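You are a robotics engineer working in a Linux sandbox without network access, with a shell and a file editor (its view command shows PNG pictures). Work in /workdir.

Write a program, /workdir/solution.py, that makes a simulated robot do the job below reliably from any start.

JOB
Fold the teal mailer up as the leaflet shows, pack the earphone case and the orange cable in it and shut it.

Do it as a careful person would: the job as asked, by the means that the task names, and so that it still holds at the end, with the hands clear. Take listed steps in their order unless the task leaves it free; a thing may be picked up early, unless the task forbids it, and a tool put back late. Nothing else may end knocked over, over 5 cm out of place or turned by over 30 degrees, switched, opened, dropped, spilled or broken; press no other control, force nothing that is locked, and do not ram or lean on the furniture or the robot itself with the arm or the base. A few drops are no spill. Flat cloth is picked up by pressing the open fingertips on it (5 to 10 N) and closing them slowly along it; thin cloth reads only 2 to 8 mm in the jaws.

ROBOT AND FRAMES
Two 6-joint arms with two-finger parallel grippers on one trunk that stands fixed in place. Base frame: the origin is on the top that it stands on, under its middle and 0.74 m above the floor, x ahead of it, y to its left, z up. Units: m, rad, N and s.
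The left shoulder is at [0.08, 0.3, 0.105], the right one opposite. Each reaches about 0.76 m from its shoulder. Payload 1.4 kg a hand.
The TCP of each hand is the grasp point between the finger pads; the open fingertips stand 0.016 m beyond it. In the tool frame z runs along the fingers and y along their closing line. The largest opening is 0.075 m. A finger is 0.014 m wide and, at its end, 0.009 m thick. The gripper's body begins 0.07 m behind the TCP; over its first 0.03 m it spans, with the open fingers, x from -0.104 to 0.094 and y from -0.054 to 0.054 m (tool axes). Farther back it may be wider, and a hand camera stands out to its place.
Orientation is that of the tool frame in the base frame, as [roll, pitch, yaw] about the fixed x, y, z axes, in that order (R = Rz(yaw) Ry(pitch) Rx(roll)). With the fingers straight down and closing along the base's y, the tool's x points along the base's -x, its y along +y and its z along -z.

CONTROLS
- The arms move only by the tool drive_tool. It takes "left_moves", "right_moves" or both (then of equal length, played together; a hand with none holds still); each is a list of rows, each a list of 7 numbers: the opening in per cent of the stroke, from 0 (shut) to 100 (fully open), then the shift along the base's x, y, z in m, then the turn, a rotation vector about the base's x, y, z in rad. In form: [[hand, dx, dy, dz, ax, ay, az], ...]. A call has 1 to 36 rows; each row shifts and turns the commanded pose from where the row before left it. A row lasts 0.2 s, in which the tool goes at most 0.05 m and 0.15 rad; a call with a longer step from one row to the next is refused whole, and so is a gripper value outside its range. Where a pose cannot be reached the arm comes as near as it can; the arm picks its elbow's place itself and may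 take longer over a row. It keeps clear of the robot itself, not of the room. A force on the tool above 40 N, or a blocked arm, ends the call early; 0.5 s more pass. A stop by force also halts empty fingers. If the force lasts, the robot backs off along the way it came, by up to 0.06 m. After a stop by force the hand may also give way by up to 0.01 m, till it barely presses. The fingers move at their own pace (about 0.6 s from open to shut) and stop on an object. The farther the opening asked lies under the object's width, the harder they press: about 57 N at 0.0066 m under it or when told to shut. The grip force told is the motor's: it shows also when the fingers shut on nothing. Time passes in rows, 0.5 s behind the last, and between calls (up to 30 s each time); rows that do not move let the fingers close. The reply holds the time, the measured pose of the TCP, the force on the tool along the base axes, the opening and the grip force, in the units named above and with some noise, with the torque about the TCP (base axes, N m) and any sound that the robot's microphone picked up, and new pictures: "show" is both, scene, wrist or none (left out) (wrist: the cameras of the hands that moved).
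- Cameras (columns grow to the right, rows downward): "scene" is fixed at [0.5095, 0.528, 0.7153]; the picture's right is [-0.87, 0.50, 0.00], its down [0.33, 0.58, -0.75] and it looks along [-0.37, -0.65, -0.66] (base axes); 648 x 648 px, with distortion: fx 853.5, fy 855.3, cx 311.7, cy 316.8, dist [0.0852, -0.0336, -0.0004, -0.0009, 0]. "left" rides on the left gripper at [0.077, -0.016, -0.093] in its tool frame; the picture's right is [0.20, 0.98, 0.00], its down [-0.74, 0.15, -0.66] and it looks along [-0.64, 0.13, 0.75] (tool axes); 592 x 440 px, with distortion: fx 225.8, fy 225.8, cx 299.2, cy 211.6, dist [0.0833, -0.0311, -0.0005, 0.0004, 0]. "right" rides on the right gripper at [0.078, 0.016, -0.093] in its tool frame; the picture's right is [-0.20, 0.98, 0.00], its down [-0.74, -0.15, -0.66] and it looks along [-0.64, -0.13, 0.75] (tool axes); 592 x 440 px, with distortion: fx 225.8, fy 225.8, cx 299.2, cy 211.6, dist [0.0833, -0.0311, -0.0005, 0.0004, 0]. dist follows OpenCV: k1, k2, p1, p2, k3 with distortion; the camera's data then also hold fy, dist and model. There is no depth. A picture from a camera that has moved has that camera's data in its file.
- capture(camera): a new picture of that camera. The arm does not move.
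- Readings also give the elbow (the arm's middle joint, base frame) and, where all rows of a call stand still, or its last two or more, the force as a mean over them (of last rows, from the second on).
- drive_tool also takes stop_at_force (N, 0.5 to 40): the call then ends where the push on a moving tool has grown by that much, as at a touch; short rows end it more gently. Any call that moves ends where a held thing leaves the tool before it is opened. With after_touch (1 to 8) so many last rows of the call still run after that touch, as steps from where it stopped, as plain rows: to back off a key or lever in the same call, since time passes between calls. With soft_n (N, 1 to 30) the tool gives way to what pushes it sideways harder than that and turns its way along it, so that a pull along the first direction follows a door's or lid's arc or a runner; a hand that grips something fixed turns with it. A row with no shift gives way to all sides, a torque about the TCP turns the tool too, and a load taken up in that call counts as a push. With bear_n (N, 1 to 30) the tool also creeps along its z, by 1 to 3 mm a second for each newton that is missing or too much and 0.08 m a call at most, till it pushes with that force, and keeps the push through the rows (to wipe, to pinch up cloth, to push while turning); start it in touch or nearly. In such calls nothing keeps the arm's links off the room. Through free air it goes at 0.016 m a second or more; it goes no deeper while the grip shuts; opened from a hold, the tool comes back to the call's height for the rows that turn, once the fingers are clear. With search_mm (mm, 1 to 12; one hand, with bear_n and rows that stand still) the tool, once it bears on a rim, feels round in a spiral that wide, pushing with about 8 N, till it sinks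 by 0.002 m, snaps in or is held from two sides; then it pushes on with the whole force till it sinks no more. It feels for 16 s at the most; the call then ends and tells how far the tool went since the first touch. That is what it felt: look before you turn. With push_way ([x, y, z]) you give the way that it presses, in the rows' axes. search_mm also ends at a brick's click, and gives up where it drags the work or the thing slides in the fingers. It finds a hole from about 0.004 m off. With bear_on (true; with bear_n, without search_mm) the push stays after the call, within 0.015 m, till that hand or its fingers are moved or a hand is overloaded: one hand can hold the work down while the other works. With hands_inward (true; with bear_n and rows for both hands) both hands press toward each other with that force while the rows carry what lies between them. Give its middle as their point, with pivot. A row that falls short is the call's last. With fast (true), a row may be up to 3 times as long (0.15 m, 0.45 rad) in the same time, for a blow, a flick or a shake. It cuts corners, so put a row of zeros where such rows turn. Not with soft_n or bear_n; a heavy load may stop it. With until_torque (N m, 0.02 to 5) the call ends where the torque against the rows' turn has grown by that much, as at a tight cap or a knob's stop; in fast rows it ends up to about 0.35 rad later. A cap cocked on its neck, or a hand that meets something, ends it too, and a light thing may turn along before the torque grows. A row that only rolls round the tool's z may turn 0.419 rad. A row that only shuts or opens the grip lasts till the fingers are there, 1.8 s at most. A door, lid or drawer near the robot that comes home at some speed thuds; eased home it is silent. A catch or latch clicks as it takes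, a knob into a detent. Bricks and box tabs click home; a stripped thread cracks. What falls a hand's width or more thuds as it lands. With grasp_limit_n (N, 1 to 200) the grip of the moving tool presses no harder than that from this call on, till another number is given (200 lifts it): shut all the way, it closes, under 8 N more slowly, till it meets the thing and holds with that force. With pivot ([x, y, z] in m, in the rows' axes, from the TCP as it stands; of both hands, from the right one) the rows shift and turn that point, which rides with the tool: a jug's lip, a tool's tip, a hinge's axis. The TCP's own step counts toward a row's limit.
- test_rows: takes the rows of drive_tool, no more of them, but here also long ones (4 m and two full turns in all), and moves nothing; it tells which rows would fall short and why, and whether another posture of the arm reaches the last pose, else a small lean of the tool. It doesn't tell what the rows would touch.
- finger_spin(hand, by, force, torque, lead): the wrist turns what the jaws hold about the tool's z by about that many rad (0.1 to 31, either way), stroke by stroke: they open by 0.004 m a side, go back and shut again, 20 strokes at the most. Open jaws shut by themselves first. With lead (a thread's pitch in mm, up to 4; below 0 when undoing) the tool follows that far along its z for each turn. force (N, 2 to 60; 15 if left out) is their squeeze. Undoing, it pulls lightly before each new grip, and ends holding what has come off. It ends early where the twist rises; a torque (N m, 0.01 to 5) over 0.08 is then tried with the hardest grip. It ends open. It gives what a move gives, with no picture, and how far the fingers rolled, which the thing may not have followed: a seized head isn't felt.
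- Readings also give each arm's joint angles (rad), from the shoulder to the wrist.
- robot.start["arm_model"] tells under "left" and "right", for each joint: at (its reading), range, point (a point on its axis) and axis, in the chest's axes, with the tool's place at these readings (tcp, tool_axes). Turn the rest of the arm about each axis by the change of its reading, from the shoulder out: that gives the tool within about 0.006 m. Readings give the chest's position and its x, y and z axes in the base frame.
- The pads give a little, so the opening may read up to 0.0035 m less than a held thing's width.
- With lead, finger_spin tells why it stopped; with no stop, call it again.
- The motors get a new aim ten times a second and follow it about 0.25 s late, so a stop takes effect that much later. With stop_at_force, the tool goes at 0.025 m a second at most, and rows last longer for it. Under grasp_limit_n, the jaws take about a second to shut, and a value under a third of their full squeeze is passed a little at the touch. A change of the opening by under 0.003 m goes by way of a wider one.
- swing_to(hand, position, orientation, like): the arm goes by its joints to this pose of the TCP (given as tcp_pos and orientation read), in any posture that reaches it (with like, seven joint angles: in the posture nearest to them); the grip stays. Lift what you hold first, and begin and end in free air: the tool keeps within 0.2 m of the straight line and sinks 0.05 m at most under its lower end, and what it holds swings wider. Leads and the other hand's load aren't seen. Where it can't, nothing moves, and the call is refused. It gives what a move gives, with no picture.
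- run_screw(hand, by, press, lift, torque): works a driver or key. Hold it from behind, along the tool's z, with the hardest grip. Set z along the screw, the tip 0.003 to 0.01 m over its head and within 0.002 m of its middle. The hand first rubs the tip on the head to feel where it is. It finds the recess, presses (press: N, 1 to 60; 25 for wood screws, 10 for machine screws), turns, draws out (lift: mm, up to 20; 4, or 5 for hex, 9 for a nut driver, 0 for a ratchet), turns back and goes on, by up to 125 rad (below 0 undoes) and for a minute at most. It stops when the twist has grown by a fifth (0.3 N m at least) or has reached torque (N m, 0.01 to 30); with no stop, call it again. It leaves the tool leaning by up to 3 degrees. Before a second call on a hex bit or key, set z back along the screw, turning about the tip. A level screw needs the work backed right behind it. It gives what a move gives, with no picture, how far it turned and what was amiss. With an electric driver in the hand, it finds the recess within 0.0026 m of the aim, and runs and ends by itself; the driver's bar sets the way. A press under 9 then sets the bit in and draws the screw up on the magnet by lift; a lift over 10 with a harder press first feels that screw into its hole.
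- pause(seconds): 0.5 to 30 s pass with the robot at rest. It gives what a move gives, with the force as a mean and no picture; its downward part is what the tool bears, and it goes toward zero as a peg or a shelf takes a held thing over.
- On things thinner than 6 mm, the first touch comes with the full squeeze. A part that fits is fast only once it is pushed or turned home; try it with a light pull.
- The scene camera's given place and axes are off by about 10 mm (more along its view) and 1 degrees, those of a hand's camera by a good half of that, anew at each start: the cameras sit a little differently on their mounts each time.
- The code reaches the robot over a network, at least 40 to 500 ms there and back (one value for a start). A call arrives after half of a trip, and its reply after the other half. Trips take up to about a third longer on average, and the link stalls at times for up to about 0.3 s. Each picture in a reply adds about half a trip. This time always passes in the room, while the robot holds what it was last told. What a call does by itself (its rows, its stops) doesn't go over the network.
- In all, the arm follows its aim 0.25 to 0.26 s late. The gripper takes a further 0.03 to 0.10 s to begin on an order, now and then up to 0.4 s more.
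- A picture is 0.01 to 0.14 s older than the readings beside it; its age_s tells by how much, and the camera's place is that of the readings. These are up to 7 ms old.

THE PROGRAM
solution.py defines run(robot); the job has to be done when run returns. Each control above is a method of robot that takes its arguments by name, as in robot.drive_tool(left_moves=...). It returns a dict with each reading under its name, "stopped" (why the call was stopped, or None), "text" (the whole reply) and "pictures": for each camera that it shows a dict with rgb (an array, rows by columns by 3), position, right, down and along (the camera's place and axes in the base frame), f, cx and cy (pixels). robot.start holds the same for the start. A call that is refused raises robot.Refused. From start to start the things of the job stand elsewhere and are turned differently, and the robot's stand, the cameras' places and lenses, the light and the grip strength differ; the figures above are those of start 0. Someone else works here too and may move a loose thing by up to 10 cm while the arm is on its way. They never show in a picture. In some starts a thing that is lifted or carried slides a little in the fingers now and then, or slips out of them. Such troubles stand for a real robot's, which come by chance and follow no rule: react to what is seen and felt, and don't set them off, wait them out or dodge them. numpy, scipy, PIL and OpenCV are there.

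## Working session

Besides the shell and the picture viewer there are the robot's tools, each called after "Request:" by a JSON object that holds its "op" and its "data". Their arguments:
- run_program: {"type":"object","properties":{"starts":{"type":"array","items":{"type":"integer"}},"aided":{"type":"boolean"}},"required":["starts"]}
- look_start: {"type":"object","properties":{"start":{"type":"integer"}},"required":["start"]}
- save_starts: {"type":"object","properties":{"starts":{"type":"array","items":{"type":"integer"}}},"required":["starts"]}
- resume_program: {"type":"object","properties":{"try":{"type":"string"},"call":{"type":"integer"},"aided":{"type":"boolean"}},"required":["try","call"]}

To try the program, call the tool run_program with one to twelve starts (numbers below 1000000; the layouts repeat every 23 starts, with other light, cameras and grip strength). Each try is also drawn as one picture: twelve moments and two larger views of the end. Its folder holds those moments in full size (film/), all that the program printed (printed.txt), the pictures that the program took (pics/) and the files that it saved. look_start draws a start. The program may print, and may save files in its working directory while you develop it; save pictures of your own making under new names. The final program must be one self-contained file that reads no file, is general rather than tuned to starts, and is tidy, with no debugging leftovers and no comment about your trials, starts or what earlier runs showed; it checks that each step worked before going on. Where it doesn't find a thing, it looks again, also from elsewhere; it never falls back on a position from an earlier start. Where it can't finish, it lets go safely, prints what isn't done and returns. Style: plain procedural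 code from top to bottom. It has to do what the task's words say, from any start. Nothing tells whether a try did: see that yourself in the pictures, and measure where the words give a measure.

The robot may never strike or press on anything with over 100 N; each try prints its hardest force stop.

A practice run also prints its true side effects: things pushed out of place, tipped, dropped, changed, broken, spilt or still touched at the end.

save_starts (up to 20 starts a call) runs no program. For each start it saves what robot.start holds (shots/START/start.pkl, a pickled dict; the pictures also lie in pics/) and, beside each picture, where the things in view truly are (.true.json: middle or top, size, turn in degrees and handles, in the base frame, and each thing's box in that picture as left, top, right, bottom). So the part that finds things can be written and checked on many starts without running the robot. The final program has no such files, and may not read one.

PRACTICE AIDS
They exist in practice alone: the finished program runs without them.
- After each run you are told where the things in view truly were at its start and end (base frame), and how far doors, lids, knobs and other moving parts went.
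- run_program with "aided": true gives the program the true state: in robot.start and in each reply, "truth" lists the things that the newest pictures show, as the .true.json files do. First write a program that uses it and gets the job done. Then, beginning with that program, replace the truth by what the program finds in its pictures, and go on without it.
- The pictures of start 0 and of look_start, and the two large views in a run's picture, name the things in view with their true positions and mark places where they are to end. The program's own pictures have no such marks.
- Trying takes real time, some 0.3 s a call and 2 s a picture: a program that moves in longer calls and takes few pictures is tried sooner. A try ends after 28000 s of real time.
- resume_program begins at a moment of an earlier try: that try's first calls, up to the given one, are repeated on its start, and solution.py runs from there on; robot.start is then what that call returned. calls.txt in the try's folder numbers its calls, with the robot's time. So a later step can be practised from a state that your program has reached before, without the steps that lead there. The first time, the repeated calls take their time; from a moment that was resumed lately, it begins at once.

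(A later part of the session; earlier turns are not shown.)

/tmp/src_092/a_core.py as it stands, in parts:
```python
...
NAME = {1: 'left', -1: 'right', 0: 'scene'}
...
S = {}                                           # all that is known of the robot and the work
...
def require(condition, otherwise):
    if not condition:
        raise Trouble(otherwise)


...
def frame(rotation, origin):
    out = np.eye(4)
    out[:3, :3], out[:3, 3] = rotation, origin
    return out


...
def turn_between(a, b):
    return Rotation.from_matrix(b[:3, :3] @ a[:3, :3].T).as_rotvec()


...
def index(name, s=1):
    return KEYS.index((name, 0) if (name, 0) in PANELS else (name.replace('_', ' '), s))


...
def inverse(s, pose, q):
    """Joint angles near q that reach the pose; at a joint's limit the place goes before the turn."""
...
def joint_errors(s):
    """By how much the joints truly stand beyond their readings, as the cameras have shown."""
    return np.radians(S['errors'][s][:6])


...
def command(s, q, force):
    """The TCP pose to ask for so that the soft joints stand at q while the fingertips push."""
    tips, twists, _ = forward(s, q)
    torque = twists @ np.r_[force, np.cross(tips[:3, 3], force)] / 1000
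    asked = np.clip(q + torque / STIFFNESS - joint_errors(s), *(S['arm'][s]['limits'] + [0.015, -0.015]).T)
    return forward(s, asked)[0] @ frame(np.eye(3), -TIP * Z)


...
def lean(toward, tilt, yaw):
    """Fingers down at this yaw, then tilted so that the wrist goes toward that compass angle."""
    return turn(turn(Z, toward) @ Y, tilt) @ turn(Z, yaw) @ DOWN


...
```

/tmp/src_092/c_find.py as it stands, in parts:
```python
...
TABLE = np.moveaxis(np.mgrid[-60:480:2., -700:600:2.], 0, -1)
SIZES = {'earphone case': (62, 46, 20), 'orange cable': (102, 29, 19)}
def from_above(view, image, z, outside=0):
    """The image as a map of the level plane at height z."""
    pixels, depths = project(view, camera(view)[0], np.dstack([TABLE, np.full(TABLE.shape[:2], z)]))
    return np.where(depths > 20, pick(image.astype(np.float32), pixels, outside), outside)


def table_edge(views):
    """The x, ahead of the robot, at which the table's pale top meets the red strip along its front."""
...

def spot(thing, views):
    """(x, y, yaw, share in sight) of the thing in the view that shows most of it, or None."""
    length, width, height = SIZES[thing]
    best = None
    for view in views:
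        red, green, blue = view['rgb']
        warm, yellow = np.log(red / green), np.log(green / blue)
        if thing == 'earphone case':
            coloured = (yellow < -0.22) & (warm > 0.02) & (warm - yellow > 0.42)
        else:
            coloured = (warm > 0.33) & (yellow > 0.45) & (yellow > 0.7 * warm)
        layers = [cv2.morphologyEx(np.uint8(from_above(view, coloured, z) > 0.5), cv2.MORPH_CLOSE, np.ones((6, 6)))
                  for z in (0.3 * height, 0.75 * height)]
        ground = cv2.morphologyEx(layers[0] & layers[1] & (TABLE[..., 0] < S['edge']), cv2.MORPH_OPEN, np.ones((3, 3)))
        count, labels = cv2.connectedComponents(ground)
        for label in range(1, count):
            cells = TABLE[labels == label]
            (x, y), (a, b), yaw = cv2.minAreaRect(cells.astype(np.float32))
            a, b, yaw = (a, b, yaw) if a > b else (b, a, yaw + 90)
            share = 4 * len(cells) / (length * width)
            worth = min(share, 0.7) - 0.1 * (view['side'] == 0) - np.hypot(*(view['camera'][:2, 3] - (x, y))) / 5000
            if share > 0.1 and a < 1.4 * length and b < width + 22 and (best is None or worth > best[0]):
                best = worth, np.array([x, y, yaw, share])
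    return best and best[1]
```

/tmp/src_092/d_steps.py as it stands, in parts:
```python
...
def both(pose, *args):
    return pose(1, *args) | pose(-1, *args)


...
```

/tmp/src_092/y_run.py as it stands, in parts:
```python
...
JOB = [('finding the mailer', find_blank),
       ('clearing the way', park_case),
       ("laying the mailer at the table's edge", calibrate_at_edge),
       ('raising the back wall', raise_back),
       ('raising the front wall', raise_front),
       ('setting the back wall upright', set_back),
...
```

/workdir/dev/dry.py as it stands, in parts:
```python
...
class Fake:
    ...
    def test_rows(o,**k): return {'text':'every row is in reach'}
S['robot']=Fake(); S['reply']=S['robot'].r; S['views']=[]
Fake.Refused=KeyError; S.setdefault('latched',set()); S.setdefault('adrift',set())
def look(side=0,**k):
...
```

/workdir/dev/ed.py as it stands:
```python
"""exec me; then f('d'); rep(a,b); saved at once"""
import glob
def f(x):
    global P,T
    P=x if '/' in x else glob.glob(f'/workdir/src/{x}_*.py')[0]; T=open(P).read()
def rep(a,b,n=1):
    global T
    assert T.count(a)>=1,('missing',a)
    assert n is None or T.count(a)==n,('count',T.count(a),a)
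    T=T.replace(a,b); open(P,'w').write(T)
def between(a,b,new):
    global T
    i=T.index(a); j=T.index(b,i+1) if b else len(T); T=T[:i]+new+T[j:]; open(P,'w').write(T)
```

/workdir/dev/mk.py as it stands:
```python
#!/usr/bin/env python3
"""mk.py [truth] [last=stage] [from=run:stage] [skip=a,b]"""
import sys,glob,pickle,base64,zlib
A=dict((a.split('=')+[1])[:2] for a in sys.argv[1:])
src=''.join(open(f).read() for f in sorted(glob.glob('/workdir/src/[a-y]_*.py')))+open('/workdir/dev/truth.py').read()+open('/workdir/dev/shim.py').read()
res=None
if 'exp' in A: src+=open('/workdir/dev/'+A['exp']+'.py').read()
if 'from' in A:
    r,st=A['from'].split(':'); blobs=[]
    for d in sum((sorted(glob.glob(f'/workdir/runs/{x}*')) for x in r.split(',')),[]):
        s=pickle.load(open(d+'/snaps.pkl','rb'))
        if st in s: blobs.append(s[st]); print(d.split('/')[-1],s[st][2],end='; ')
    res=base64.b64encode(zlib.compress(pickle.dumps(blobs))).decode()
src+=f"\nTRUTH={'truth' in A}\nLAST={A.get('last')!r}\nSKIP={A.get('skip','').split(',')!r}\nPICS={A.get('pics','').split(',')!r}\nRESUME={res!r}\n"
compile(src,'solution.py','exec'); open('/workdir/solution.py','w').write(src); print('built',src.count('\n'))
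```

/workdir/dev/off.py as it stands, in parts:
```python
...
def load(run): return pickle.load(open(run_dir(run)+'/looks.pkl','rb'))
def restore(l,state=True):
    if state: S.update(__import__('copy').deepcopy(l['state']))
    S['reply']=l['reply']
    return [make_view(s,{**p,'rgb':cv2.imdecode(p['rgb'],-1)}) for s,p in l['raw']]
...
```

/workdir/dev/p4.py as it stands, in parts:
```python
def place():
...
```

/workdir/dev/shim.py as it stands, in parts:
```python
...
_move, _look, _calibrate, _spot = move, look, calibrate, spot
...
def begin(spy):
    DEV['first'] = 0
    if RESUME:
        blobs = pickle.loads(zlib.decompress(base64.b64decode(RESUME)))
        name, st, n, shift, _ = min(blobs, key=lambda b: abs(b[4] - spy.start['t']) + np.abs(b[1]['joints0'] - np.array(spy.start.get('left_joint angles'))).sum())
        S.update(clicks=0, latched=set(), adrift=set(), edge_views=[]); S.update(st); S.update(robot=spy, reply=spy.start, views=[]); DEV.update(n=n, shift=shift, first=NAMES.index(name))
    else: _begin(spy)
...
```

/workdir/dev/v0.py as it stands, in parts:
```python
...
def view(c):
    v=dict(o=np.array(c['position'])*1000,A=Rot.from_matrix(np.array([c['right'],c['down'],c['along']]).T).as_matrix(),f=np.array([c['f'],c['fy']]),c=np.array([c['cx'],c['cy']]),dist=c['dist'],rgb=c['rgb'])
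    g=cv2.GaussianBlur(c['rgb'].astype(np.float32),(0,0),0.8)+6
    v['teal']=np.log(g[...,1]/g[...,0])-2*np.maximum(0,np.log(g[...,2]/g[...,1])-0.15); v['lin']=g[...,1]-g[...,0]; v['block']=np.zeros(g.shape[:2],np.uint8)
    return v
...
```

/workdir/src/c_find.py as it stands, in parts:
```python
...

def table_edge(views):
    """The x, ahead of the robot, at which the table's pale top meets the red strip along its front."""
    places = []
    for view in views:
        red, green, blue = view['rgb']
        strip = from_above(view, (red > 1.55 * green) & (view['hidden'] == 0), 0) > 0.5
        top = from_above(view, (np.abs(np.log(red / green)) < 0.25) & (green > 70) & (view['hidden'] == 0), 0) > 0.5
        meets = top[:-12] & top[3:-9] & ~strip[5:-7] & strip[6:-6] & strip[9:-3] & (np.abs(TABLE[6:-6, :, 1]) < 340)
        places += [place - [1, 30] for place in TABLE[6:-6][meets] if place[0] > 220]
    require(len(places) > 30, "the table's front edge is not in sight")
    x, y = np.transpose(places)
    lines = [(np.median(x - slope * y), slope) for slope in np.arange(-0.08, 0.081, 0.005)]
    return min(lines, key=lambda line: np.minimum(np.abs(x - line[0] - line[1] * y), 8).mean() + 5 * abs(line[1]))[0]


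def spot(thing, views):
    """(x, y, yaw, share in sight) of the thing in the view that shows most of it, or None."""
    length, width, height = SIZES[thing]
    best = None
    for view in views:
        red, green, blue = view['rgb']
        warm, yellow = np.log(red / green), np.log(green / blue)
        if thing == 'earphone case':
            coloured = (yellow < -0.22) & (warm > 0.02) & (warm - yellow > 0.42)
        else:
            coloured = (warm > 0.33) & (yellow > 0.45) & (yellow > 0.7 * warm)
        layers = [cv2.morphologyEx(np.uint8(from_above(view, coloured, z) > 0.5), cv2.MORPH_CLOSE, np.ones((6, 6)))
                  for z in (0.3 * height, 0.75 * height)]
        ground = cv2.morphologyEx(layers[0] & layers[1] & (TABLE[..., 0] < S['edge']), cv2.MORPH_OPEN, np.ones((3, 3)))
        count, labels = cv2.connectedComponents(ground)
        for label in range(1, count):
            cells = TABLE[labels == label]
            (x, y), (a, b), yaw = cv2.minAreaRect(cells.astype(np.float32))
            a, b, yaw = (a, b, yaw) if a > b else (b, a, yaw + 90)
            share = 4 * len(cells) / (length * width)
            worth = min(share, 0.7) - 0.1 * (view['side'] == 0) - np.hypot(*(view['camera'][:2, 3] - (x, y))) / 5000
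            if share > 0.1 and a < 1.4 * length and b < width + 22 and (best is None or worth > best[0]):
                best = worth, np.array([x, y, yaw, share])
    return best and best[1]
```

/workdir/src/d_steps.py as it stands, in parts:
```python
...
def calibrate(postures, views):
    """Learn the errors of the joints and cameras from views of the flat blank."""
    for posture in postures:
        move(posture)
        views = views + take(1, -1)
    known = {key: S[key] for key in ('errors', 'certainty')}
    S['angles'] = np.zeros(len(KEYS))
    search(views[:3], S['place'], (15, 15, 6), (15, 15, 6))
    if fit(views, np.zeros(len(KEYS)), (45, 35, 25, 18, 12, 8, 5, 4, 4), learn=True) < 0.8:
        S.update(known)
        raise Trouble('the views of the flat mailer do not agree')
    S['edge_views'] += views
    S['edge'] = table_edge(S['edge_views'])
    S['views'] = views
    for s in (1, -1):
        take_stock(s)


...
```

```bash
cd /workdir; cat > /tmp/c2.py <<'E'
import os; os.environ['OMP_NUM_THREADS']=os.environ['OPENBLAS_NUM_THREADS']='1'
exec(open('/workdir/dev/off.py').read()); cv2.setNumThreads(1)
import multiprocessing as mp
def one(r):
    out=[]; t=None
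    for l in pickle.load(open(r+'/looks.pkl','rb')):
        t=l['true'][2].get('orange cable',t)
        if not l['tag'].startswith(('find','pick_up','pack','fetch','regroup')) or 'edge' not in l['state']: continue
        for v in restore(l):
            c=spot('orange cable',[v])
            if c is not None: out.append((r[-11:],l['n'],v['side'],c,np.hypot(*(c[:2]-1000*np.array(t['centre'][:2]))),'orange cable' in l['true'][2]))
    return out
runs=sorted(glob.glob('/workdir/runs/087*')+glob.glob('/workdir/runs/092*'))
with mp.Pool(2) as P: R=sum(P.map(one,runs,1),[])
good=[x for x in R if x[4]<55]; bad=[x for x in R if x[4]>=55 and (x[5] or np.hypot(x[3][0]-280,x[3][1])>60)]
print('good',len(good),sum(x[3][3]>=0.4 for x in good),np.mean([x[3][3] for x in good]),'bad',len(bad),sum(x[3][3]>=0.4 for x in bad))
for x in sorted(bad,key=lambda x:-x[3][3])[:8]: print(x)
E
python3 /tmp/c2.py; python3 - <<'E'
exec(open('dev/ed.py').read())
f('c')
rep('''            coloured = (warm > 0.33) & (yellow > 0.45) & (yellow > 0.7 * warm)
''','''            coloured = (warm > 0.33) & (yellow > 0.45) & (yellow > 0.7 * warm)
            brighter_than_wood = np.uint8(coloured & (red > 0.6 * np.percentile(red, 90)))
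            coloured &= cv2.dilate(cv2.erode(brighter_than_wood, np.ones((3, 3))), np.ones((41, 41))) > 0
''')
rep('''            worth = min(share, 0.7) - 0.1 * (view['side'] == 0) - np.hypot(*(view['camera'][:2, 3] - (x, y))) / 5000
            if share > 0.1 and a < 1.4 * length and b < width + 22 and (best is None or worth > best[0]):
''','''            flatness = np.hypot(*(view['camera'][:2, 3] - (x, y))) / view['camera'][2, 3]
            worth = min(share, 0.7) - 0.1 * (view['side'] == 0) - flatness / 25
            if share > 0.1 and a < 1.4 * length and b < width + 22 and flatness < 2.5 and (not best or worth > best[0]):
''')
E
python3 /tmp/c2.py
```

```text
good 188 133 0.5230892063355056 bad 200 48
('092_start57', 248, 0, array([140.5, 366.3, 177.3,   1. ]), np.float64(814.3516696055603), True)
('092_start67', 156, 0, array([237.9, 362.8,   2. ,   1. ]), np.float64(792.4094483968565), False)
('092_start57', 92, 0, array([142.6, 364.5, 177.3,   0.9]), np.float64(812.5681944086369), True)
('092_start67', 302, 0, array([230.5, 365. ,   4.4,   0.9]), np.float64(793.6912526482979), False)
('092_start57', 477, 0, array([140. , 363. , 180. ,   0.9]), np.float64(637.8777312306803), True)
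('092_start67', 297, 0, array([238.5, 366. ,   5.5,   0.9]), np.float64(795.6493270404674), False)
('092_start57', 459, 0, array([138.6, 365. ,   1.8,   0.9]), np.float64(813.0222548081076), True)
('092_start57', 212, 0, array([139.8, 367.2, 176.6,   0.9]), np.float64(815.2418826455566), True)
good 188 126 0.48056478644282363 bad 9 2
('092_start54', 325, 1, array([148. , 371. , 180. ,   0.8]), np.float64(796.0226127441356), True)
('092_start59', 328, 1, array([330. , 364.6, 162.6,   0.6]), np.float64(800.9132814902276), True)
('092_start42', 198, 0, array([  78. , -444. ,  180. ,    0.3]), np.float64(58.077534382926416), True)
('092_start42', 97, 0, array([  77. , -444. ,  180. ,    0.3]), np.float64(59.07622195096772), True)
('092_start42', 140, 0, array([  77. , -445. ,  180. ,    0.3]), np.float64(59.033888572581766), True)
('092_start42', 169, 0, array([  76. , -445. ,  180. ,    0.3]), np.float64(60.03332407921454), True)
('087_start43', 314, 1, array([240. , 359. , 180. ,   0.2]), np.float64(770.0389600533209), True)
('092_start54', 295, 1, array([231. , 349. , 180. ,   0.1]), np.float64(779.1001219355571), True)
```

```bash
cd /workdir; python3 - <<'E'
exec(open('dev/ed.py').read())
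f('c')
between('''        if thing == 'earphone case':''','''        layers = [''','''        if thing == 'earphone case':
            coloured = vivid = (yellow < -0.22) & (warm > 0.02) & (warm - yellow > 0.42)
        else:                                    # wood has nearly the cable's hue, but is duller and runs on
            coloured = (warm > 0.33) & (yellow > 0.1)
            vivid = coloured & (yellow > 0.45) & (yellow > 0.7 * warm) & (red > 0.5 * np.percentile(red, 90))
        vivid = from_above(view, vivid, height / 2)
''')
rep('''            if share > 0.1 and a < 1.4 * length and b < width + 22 and flatness < 2.5 and (not best or worth > best[0]):
''','''            fits = share > 0.1 and a < 1.4 * length and b < width + 22 and vivid[labels == label].mean() > 0.3
            if fits and flatness < 2.5 and (not best or worth > best[0]):
''')
E
sed -i 's/^for x in sorted(bad/print(np.percentile([x[3][3] for x in good if x[2]==-1],[0,10,50,90]))\nfor x in sorted(bad/' /tmp/c2.py; python3 /tmp/c2.py
```

```text
good 178 116 0.48932242404904625 bad 11 0
[0.2 0.3 0.7 0.7]
('092_start42', 97, 0, array([  77. , -444. ,  180. ,    0.3]), np.float64(59.07622195096772), True)
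('092_start42', 198, 0, array([  77. , -444. ,  180. ,    0.3]), np.float64(59.07622195096772), True)
('092_start42', 140, 0, array([  76. , -444. ,  180. ,    0.3]), np.float64(60.07495318350236), True)
('092_start42', 169, 0, array([  75. , -444. ,  180. ,    0.3]), np.float64(61.07372593840988), True)
('087_start43', 284, 1, array([345. , 343. , 180. ,   0.2]), np.float64(769.041611357929), True)
('092_start25', 337, 1, array([343. , 331. ,  90. ,   0.2]), np.float64(779.0301662965305), True)
('092_start52', 209, 1, array([354. ,  97. ,  90. ,   0.2]), np.float64(572.8001146241835), True)
('092_start25', 25, 1, array([307. , 336. , 180. ,   0.2]), np.float64(777.280515644127), True)
```

```bash
cd /workdir; cat > /tmp/c3.py <<'E'
import os; os.environ['OMP_NUM_THREADS']=os.environ['OPENBLAS_NUM_THREADS']='1'
exec(open('/workdir/dev/off.py').read()); cv2.setNumThreads(1)
new=spot; T=open('/tmp/src_092/c_find.py').read(); exec(T[T.index('def spot'):]); old=spot
import multiprocessing as mp
def one(r):
    out=[]
    for l in pickle.load(open(r+'/looks.pkl','rb')):
        if not l['tag'].startswith(('find','pick_up','pack','park')) or 'edge' not in l['state']: continue
        for v in restore(l):
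          for th in SIZES:
            t=l['true'][2].get(th)
            a,b=old(th,[v]),new(th,[v])
            if a is not None and a[3]>=.4 and (t is None or np.hypot(*(a[:2]-1000*np.array(t['centre'][:2])))<55) and a[1]<330 and (b is None or np.abs(a-b)[:2].max()>3 or b[3]<.4): out.append((th[:6],r[-11:],l['n'],l['tag'],v['side'],a,b,t and t['centre'][:2]))
    return out
runs=sorted(glob.glob('/workdir/runs/087*')+glob.glob('/workdir/runs/092*'))
with mp.Pool(2) as P: R=sum(P.map(one,runs,1),[])
for x in R: print(*x)
E
python3 /tmp/c3.py | cut -c1-150
```

```text
orange 087_start26 297 pack:19 1 [ 216.  -430.   180.     0.4] None [0.21, -0.423]
orange 087_start27 296 pack:19 1 [ 237.2 -429.9   10.3    0.7] None [0.242, -0.416]
orange 087_start27 301 pack:22 1 [ 241.7 -430.    13.2    0.7] None [0.242, -0.416]
orange 087_start32 27 pick_up:6 1 [ 139.6 -431.7  165.1    0.8] None [0.155, -0.442]
orange 087_start35 425 pack:19 1 [ 256.  -425.   180.     0.9] None [0.254, -0.411]
orange 087_start38 289 pack:22 1 [ 258.  -272.   172.9    0.7] None [0.255, -0.263]
orange 087_start39 295 pack:19 1 [ 233.  -447.   176.3    0.8] None [0.228, -0.438]
orange 087_start39 300 pack:22 1 [ 237.1 -445.9  175.6    0.7] None [0.228, -0.438]
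orange 087_start39 315 pick_up:6 -1 [ 236.1 -433.9  178.1    0.7] None [0.228, -0.438]
orange 092_start51 22 pick_up:6 1 [ 131.8 -423.6  150.9    0.9] None [0.144, -0.433]
orange 092_start54 21 pick_up:6 1 [ 144.6 -422.5   20.9    0.9] None [0.142, -0.425]
orange 092_start56 356 find:11 1 [ 191.7 -373.2   24.6    0.5] None [0.206, -0.419]
orange 092_start59 313 pack:19 1 [ 215.  -445.   180.     0.5] None [0.196, -0.425]
orange 092_start67 22 pick_up:6 1 [ 127.8 -410.9  150.8    0.9] None [0.136, -0.423]
```

```bash
cd /workdir; sed -i 's/(red > 0.5 \* np.percentile(red, 90))/(red > 0.33 * np.percentile(red, 90))/' src/c_find.py; python3 /tmp/c2.py;  python3 /tmp/c3.py | grep -v " 1 \[" | cut -c1-150
```

```text
good 171 113 0.4958542400626312 bad 118 40
[0.2 0.3 0.7 0.7]
('087_start43', 284, 1, array([223. , 348. , 180. ,   0.8]), np.float64(758.0039577733087), True)
('092_start54', 459, 1, array([295. , 347. , 180. ,   0.8]), np.float64(356.2751745491117), False)
('087_start23', 216, 1, array([285. , 344. , 180. ,   0.8]), np.float64(791.0986032094861), True)
('087_start23', 270, 1, array([285. , 344. ,   0. ,   0.7]), np.float64(791.0985730814738), True)
('092_start54', 473, 1, array([295. , 347. , 180. ,   0.7]), np.float64(356.2751745491117), False)
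('087_start23', 324, 1, array([285.2, 343.3, 178.1,   0.7]), np.float64(790.4298681212462), True)
('092_start54', 290, 1, array([298. , 348. , 180. ,   0.7]), np.float64(788.5841743276363), False)
('087_start43', 309, 1, array([302. , 346. , 180. ,   0.7]), np.float64(764.1655579781125), True)
orange 092_start25 332 find:11 0 [ 187.9 -428.6   15.6    0.4] [136.  354.  180.    0.5] [0.181, -0.431]
orange 092_start25 362 find:11 0 [ 189.2 -428.2   16.3    0.4] [136.  354.  180.    0.5] [0.181, -0.431]
```

```bash
cd /workdir; python3 - <<'E'
exec(open('dev/ed.py').read())
f('c')
between('def table_edge(views):',None,'''def table_edge(views, axis):
    """The x (axis 0) or y (axis 1) at which the table's pale top meets the wooden strip along its
    front or its left side; inf if that is not in sight."""
    def mapped(view, image):
        return np.moveaxis(from_above(view, image & (view['hidden'] == 0), 0), axis, 0) > 0.5

    cells, places = np.moveaxis(TABLE, axis, 0)[6:-6, :, [axis, 1 - axis]], []
    for view in views:
        red, green, _ = view['rgb']
        strip, top = mapped(view, red > 1.55 * green), mapped(view, (np.abs(np.log(red / green)) < 0.25) & (green > 70))
        meets = top[:-12] & top[3:-9] & ~strip[5:-7] & strip[6:-6] & strip[9:-3] & (np.abs(cells[..., 1]) < 340)
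        places += [place - [1, 30] for place in cells[meets] if place[0] > 220]
    if len(places) < 30:
        return np.inf
    out, along = np.transpose(places)
    lines = [(np.median(out - slope * along), slope) for slope in np.arange(-0.08, 0.081, 0.005)]
    return min(lines, key=lambda line: np.minimum(np.abs(out - line[0] - line[1] * along), 8).mean() + 5 * abs(line[1]))[0]


def spot(thing, views):
    """(x, y, yaw, share in sight) of the thing in the view that shows most of it, or None."""
    length, width, height = SIZES[thing]
    best = None
    for view in views:
        red, green, blue = view['rgb']
        warm, yellow = np.log(red / green), np.log(green / blue)
        top = TABLE[..., 0] < S['edge']
        if thing == 'earphone case':
            coloured = (yellow < -0.22) & (warm > 0.02) & (warm - yellow > 0.42)
        else:
            coloured = (warm > 0.33) & (yellow > 0.45) & (yellow > 0.7 * warm)
            top &= TABLE[..., 1] < S['left edge'] - 15  # the wooden strip has nearly the cable's colour
        layers = [cv2.morphologyEx(np.uint8(from_above(view, coloured, z) > 0.5), cv2.MORPH_CLOSE, np.ones((6, 6)))
                  for z in (0.3 * height, 0.75 * height)]
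        count, labels = cv2.connectedComponents(cv2.morphologyEx(layers[0] & layers[1] & top, cv2.MORPH_OPEN, np.ones((3, 3))))
        for label in range(1, count):
            cells = TABLE[labels == label]
            (x, y), (a, b), yaw = cv2.minAreaRect(cells.astype(np.float32))
            a, b, yaw = (a, b, yaw) if a > b else (b, a, yaw + 90)
            share = 4 * len(cells) / (length * width)
            slant = np.hypot(*(view['camera'][:2, 3] - (x, y))) / view['camera'][2, 3]
            worth = min(share, 0.7) - 0.1 * (view['side'] == 0) - slant / 25
            if share > 0.1 and a < 1.4 * length and b < width + 22 and slant < 2.5 and (not best or worth > best[0]):
                best = worth, np.array([x, y, yaw, share])
    return best and best[1]
''')
f('d')
rep('''    S['edge'] = table_edge(S['edge_views'])
''','''    front, left = (table_edge(S['edge_views'], axis) for axis in (0, 1))
    require(front < 500, "the table's front edge is not in sight")
    S.update({'edge': front, 'left edge': left})
''')
E
cat > /tmp/c4.py <<'E'
import os; os.environ['OMP_NUM_THREADS']=os.environ['OPENBLAS_NUM_THREADS']='1'
exec(open('/workdir/dev/off.py').read()); cv2.setNumThreads(1)
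import multiprocessing as mp
def one(r):
    out=[]; t=None; L=pickle.load(open(r+'/looks.pkl','rb')); V=[]
    for l in L[:4]: V+=restore(l)
    l=[l for l in L if 'edge' in l['state']][0]; restore(l); e=[table_edge(V,a) for a in (0,1)]; print(r[-11:],np.array(e),round(S['edge']))
    for l in L:
        t=l['true'][2].get('orange cable',t)
        if not l['tag'].startswith(('find','pick_up','pack','fetch','regroup')) or 'edge' not in l['state']: continue
        for v in restore(l):
            S['left edge']=e[1]; c=spot('orange cable',[v])
            if c is not None: out.append((r[-11:],l['n'],v['side'],c,np.hypot(*(c[:2]-1000*np.array(t['centre'][:2]))),'orange cable' in l['true'][2]))
    return out
runs=sorted(glob.glob('/workdir/runs/087*')+glob.glob('/workdir/runs/092*'))
with mp.Pool(2) as P: R=sum(P.map(one,runs,1),[])
good=[x for x in R if x[4]<55]; bad=[x for x in R if x[4]>=55 and (x[5] or np.hypot(x[3][0]-280,x[3][1])>60)]
print('good',len(good),sum(x[3][3]>=0.4 for x in good),np.mean([x[3][3] for x in good]),'bad',len(bad),sum(x[3][3]>=0.4 for x in bad))
for x in sorted(bad,key=lambda x:-x[3][3])[:8]: print(x)
E
python3 /tmp/c4.py
```

```text
087_start24 [362.4 482. ] 363
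087_start27 [372.8 333. ] 373
087_start32 [354.5 331. ] 355
087_start35 [365.1 337. ] 367
087_start43 [373.9 335. ] 375
092_start41 [359.6 335. ] 360
092_start51 [355. 337.] 355
092_start54 [369. 335.] 369
092_start59 [373.7 333. ] 374
092_start60 [363.8 332. ] 364
good 186 126 0.4833765912742554 bad 22 0
('092_start42', 198, 0, array([  78. , -444. ,  180. ,    0.3]), np.float64(58.077534382926416), True)
('092_start42', 97, 0, array([  77. , -444. ,  180. ,    0.3]), np.float64(59.07622195096772), True)
('087_start38', 307, 0, array([ 316. , -373. ,   90. ,    0.3]), np.float64(118.82760622010359), True)
('092_start42', 140, 0, array([  77. , -445. ,  180. ,    0.3]), np.float64(59.033888572581766), True)
('092_start56', 346, 0, array([ 359. , -500. ,   90. ,    0.3]), np.float64(173.11845655504212), True)
('092_start42', 169, 0, array([  76. , -445. ,  180. ,    0.3]), np.float64(60.03332407921454), True)
('092_start56', 306, 0, array([ 359. , -501. ,   90. ,    0.3]), np.float64(173.5885940953495), True)
('092_start56', 316, 0, array([ 359. , -503. ,   90. ,    0.3]), np.float64(174.54225849346628), True)
```

```bash
cd /workdir; sed -i "s/S.update(clicks=0, latched=set(), adrift=set(), edge_views=\[\]); S.update(st)/S.update(clicks=0, latched=set(), adrift=set(), edge_views=[]); S['left edge'] = 335; S.update(st)/" dev/shim.py; sed -i "s/S.setdefault('adrift',set())/S.setdefault('adrift',set()); S.setdefault('left edge',335)/" dev/dry.py
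cat > dev/x2.py <<'E'

def sample_poses():
    rng = np.random.default_rng(1); data = []
    _move(both(aside))
    for s in (1, -1):
        q0 = S['posture'][s]
        for it in range(330):
            rows, last, q, qs = [], S['sent'][s], q0, []
            p = np.array([rng.uniform(130, 330), s * rng.uniform(40, 420), rng.uniform(0, 130)]); tw, tl, yw = rng.uniform(30, 170), rng.uniform(0, 68), rng.uniform(-100, 30)
            for k in range(7):
                pose = frame(lean(s * tw, tl, s * yw), p)
                q = inverse(s, pose, q); asked = command(s, q, np.zeros(3))
                rows.append([100., *map(float, (asked[:3, 3] - last[:3, 3]) / 1000), *map(float, turn_between(last, asked))]); last = asked; qs.append(q - joint_errors(s))
                p = np.clip(p + rng.normal(0, 18, 3), [110, -450, 0], [400, 450, 200]); tw += rng.normal(0, 10); tl = np.clip(tl + rng.normal(0, 6), 0, 70); yw += rng.normal(0, 10)
            try: t = S['robot'].test_rows(**{NAME[s] + '_moves': rows})['text']
            except Exception as e: t = 'ERR ' + str(e)
            data.append((s, qs, t))
            if it < 4: print(t)
    pickle.dump(data, open('samples.pkl', 'wb'))
JOB[2] = ('x', sample_poses)
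E
python3 dev/mk.py from=092_start25:edge last=edge exp=x2
```

```text
092_start25 32; built 1738
```

Request:
{"op": "resume_program", "data": {"try": "092_start25", "call": 32}}

```text
start 25: the program ran to its end; ended at 155 s after 661 calls; force stops 0; side effects: none; picture: runs/093_start25/film.png
truly, at the start (base frame, m): teal mailer middle [0.172, -0.02, 0.002], turned 127.0 degrees; earphone case middle [0.153, 0.23, 0.01], turned 104.0 degrees; teal mailer inside top [0.169, -0.023, 0.003], turned 127.0 degrees; orange cable middle [0.181, -0.431, 0.009], turned -164.0 degrees; yellow cloth middle [0.181, -0.615, 0.006]; teal mailer right front ear middle [0.173, 0.124, 0.002], turned to -0.0 degrees (shut 90.0, open 0.0); teal mailer front wall middle [0.242, 0.032, 0.002], turned to 0.0 degrees (shut 90.0, open 0.0); blue towel middle [-0.093, -0.617, 0.01]; teal mailer left lid wing middle [0.094, -0.209, 0.002], turned to 0.0 degrees (shut 90.0, open 0.0); teal mailer left inner wall middle [0.287, -0.176, 0.002], turned to 0.0 degrees (shut 90.0, open 0.0); teal mailer left back ear middle [0.171, -0.164, 0.002], turned to 0.0 degrees (shut 90.0, open 0.0); teal mailer left front ear middle [0.31, -0.061, 0.002], turned to -0.0 degrees (shut 90.0, open 0.0); teal mailer right outer wall middle [0.097, 0.08, 0.002], turned to -0.0 degrees (shut 90.0, open 0.0); teal mailer right wall top middle [0.077, 0.108, 0.002], turned to 0.0 degrees (shut 90.0, open 0.0); teal mailer left wall top middle [0.267, -0.149, 0.002], turned to 0.0 degrees (shut 90.0, open 0.0); teal mailer left outer wall middle [0.246, -0.121, 0.002], turned to -0.0 degrees (shut 90.0, open 0.0)
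truly, at the end (base frame, m): teal mailer middle [0.172, -0.02, 0.002], turned 127.0 degrees; earphone case middle [0.233, 0.295, 0.01], turned 100.0 degrees; teal mailer inside top [0.169, -0.023, 0.003], turned 127.0 degrees; orange cable middle [0.181, -0.431, 0.009], turned -164.0 degrees; teal mailer left inner wall middle [0.287, -0.176, 0.002], turned to 0.0 degrees (shut 90.0, open 0.0); teal mailer left wall top middle [0.267, -0.149, 0.002], turned to 0.0 degrees (shut 90.0, open 0.0); teal mailer left back ear middle [0.171, -0.164, 0.002], turned to 0.0 degrees (shut 90.0, open 0.0); teal mailer left outer wall middle [0.246, -0.121, 0.002], turned to -0.0 degrees (shut 90.0, open 0.0); teal mailer left lid wing middle [0.094, -0.209, 0.002], turned to 0.0 degrees (shut 90.0, open 0.0); teal mailer right front ear middle [0.173, 0.124, 0.002], turned to -0.0 degrees (shut 90.0, open 0.0); teal mailer left front ear middle [0.31, -0.061, 0.002], turned to -0.0 degrees (shut 90.0, open 0.0); teal mailer right inner wall middle [0.056, 0.136, 0.002], turned to 0.0 degrees (shut 90.0, open 0.0); teal mailer front wall middle [0.242, 0.032, 0.002], turned to 0.0 degrees (shut 90.0, open 0.0); teal mailer right wall top middle [0.077, 0.108, 0.002], turned to 0.0 degrees (shut 90.0, open 0.0); teal mailer right outer wall middle [0.097, 0.08, 0.002], turned to -0.0 degrees (shut 90.0, open 0.0); teal mailer back wall middle [0.101, -0.073, 0.002], turned to -0.0 degrees (shut 90.0, open 0.0)
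truly, parts that move: teal mailer right front ear turns from 90 (shut) to 0 (open) degrees: -0 at the start, -0 to -0 on the way, -0 at the end; teal mailer front wall turns from 90 (shut) to 0 (open) degrees: 0 at the start, 0 to 0 on the way, 0 at the end; teal mailer left lid wing turns from 90 (shut) to 0 (open) degrees: 0 at the start, 0 to 0 on the way, 0 at the end; teal mailer left inner wall turns from 90 (shut) to 0 (open) degrees: 0 at the start, 0 to 0 on the way, 0 at the end; teal mailer left back ear turns from 90 (shut) to 0 (open) degrees: 0 at the start, 0 to 0 on the way, 0 at the end; teal mailer left front ear turns from 90 (shut) to 0 (open) degrees: -0 at the start, -0 to -0 on the way, -0 at the end; teal mailer right outer wall turns from 90 (shut) to 0 (open) degrees: -0 at the start, -0 to -0 on the way, -0 at the end; teal mailer right wall top turns from 90 (shut) to 0 (open) degrees: 0 at the start, 0 to 0 on the way, 0 at the end
```

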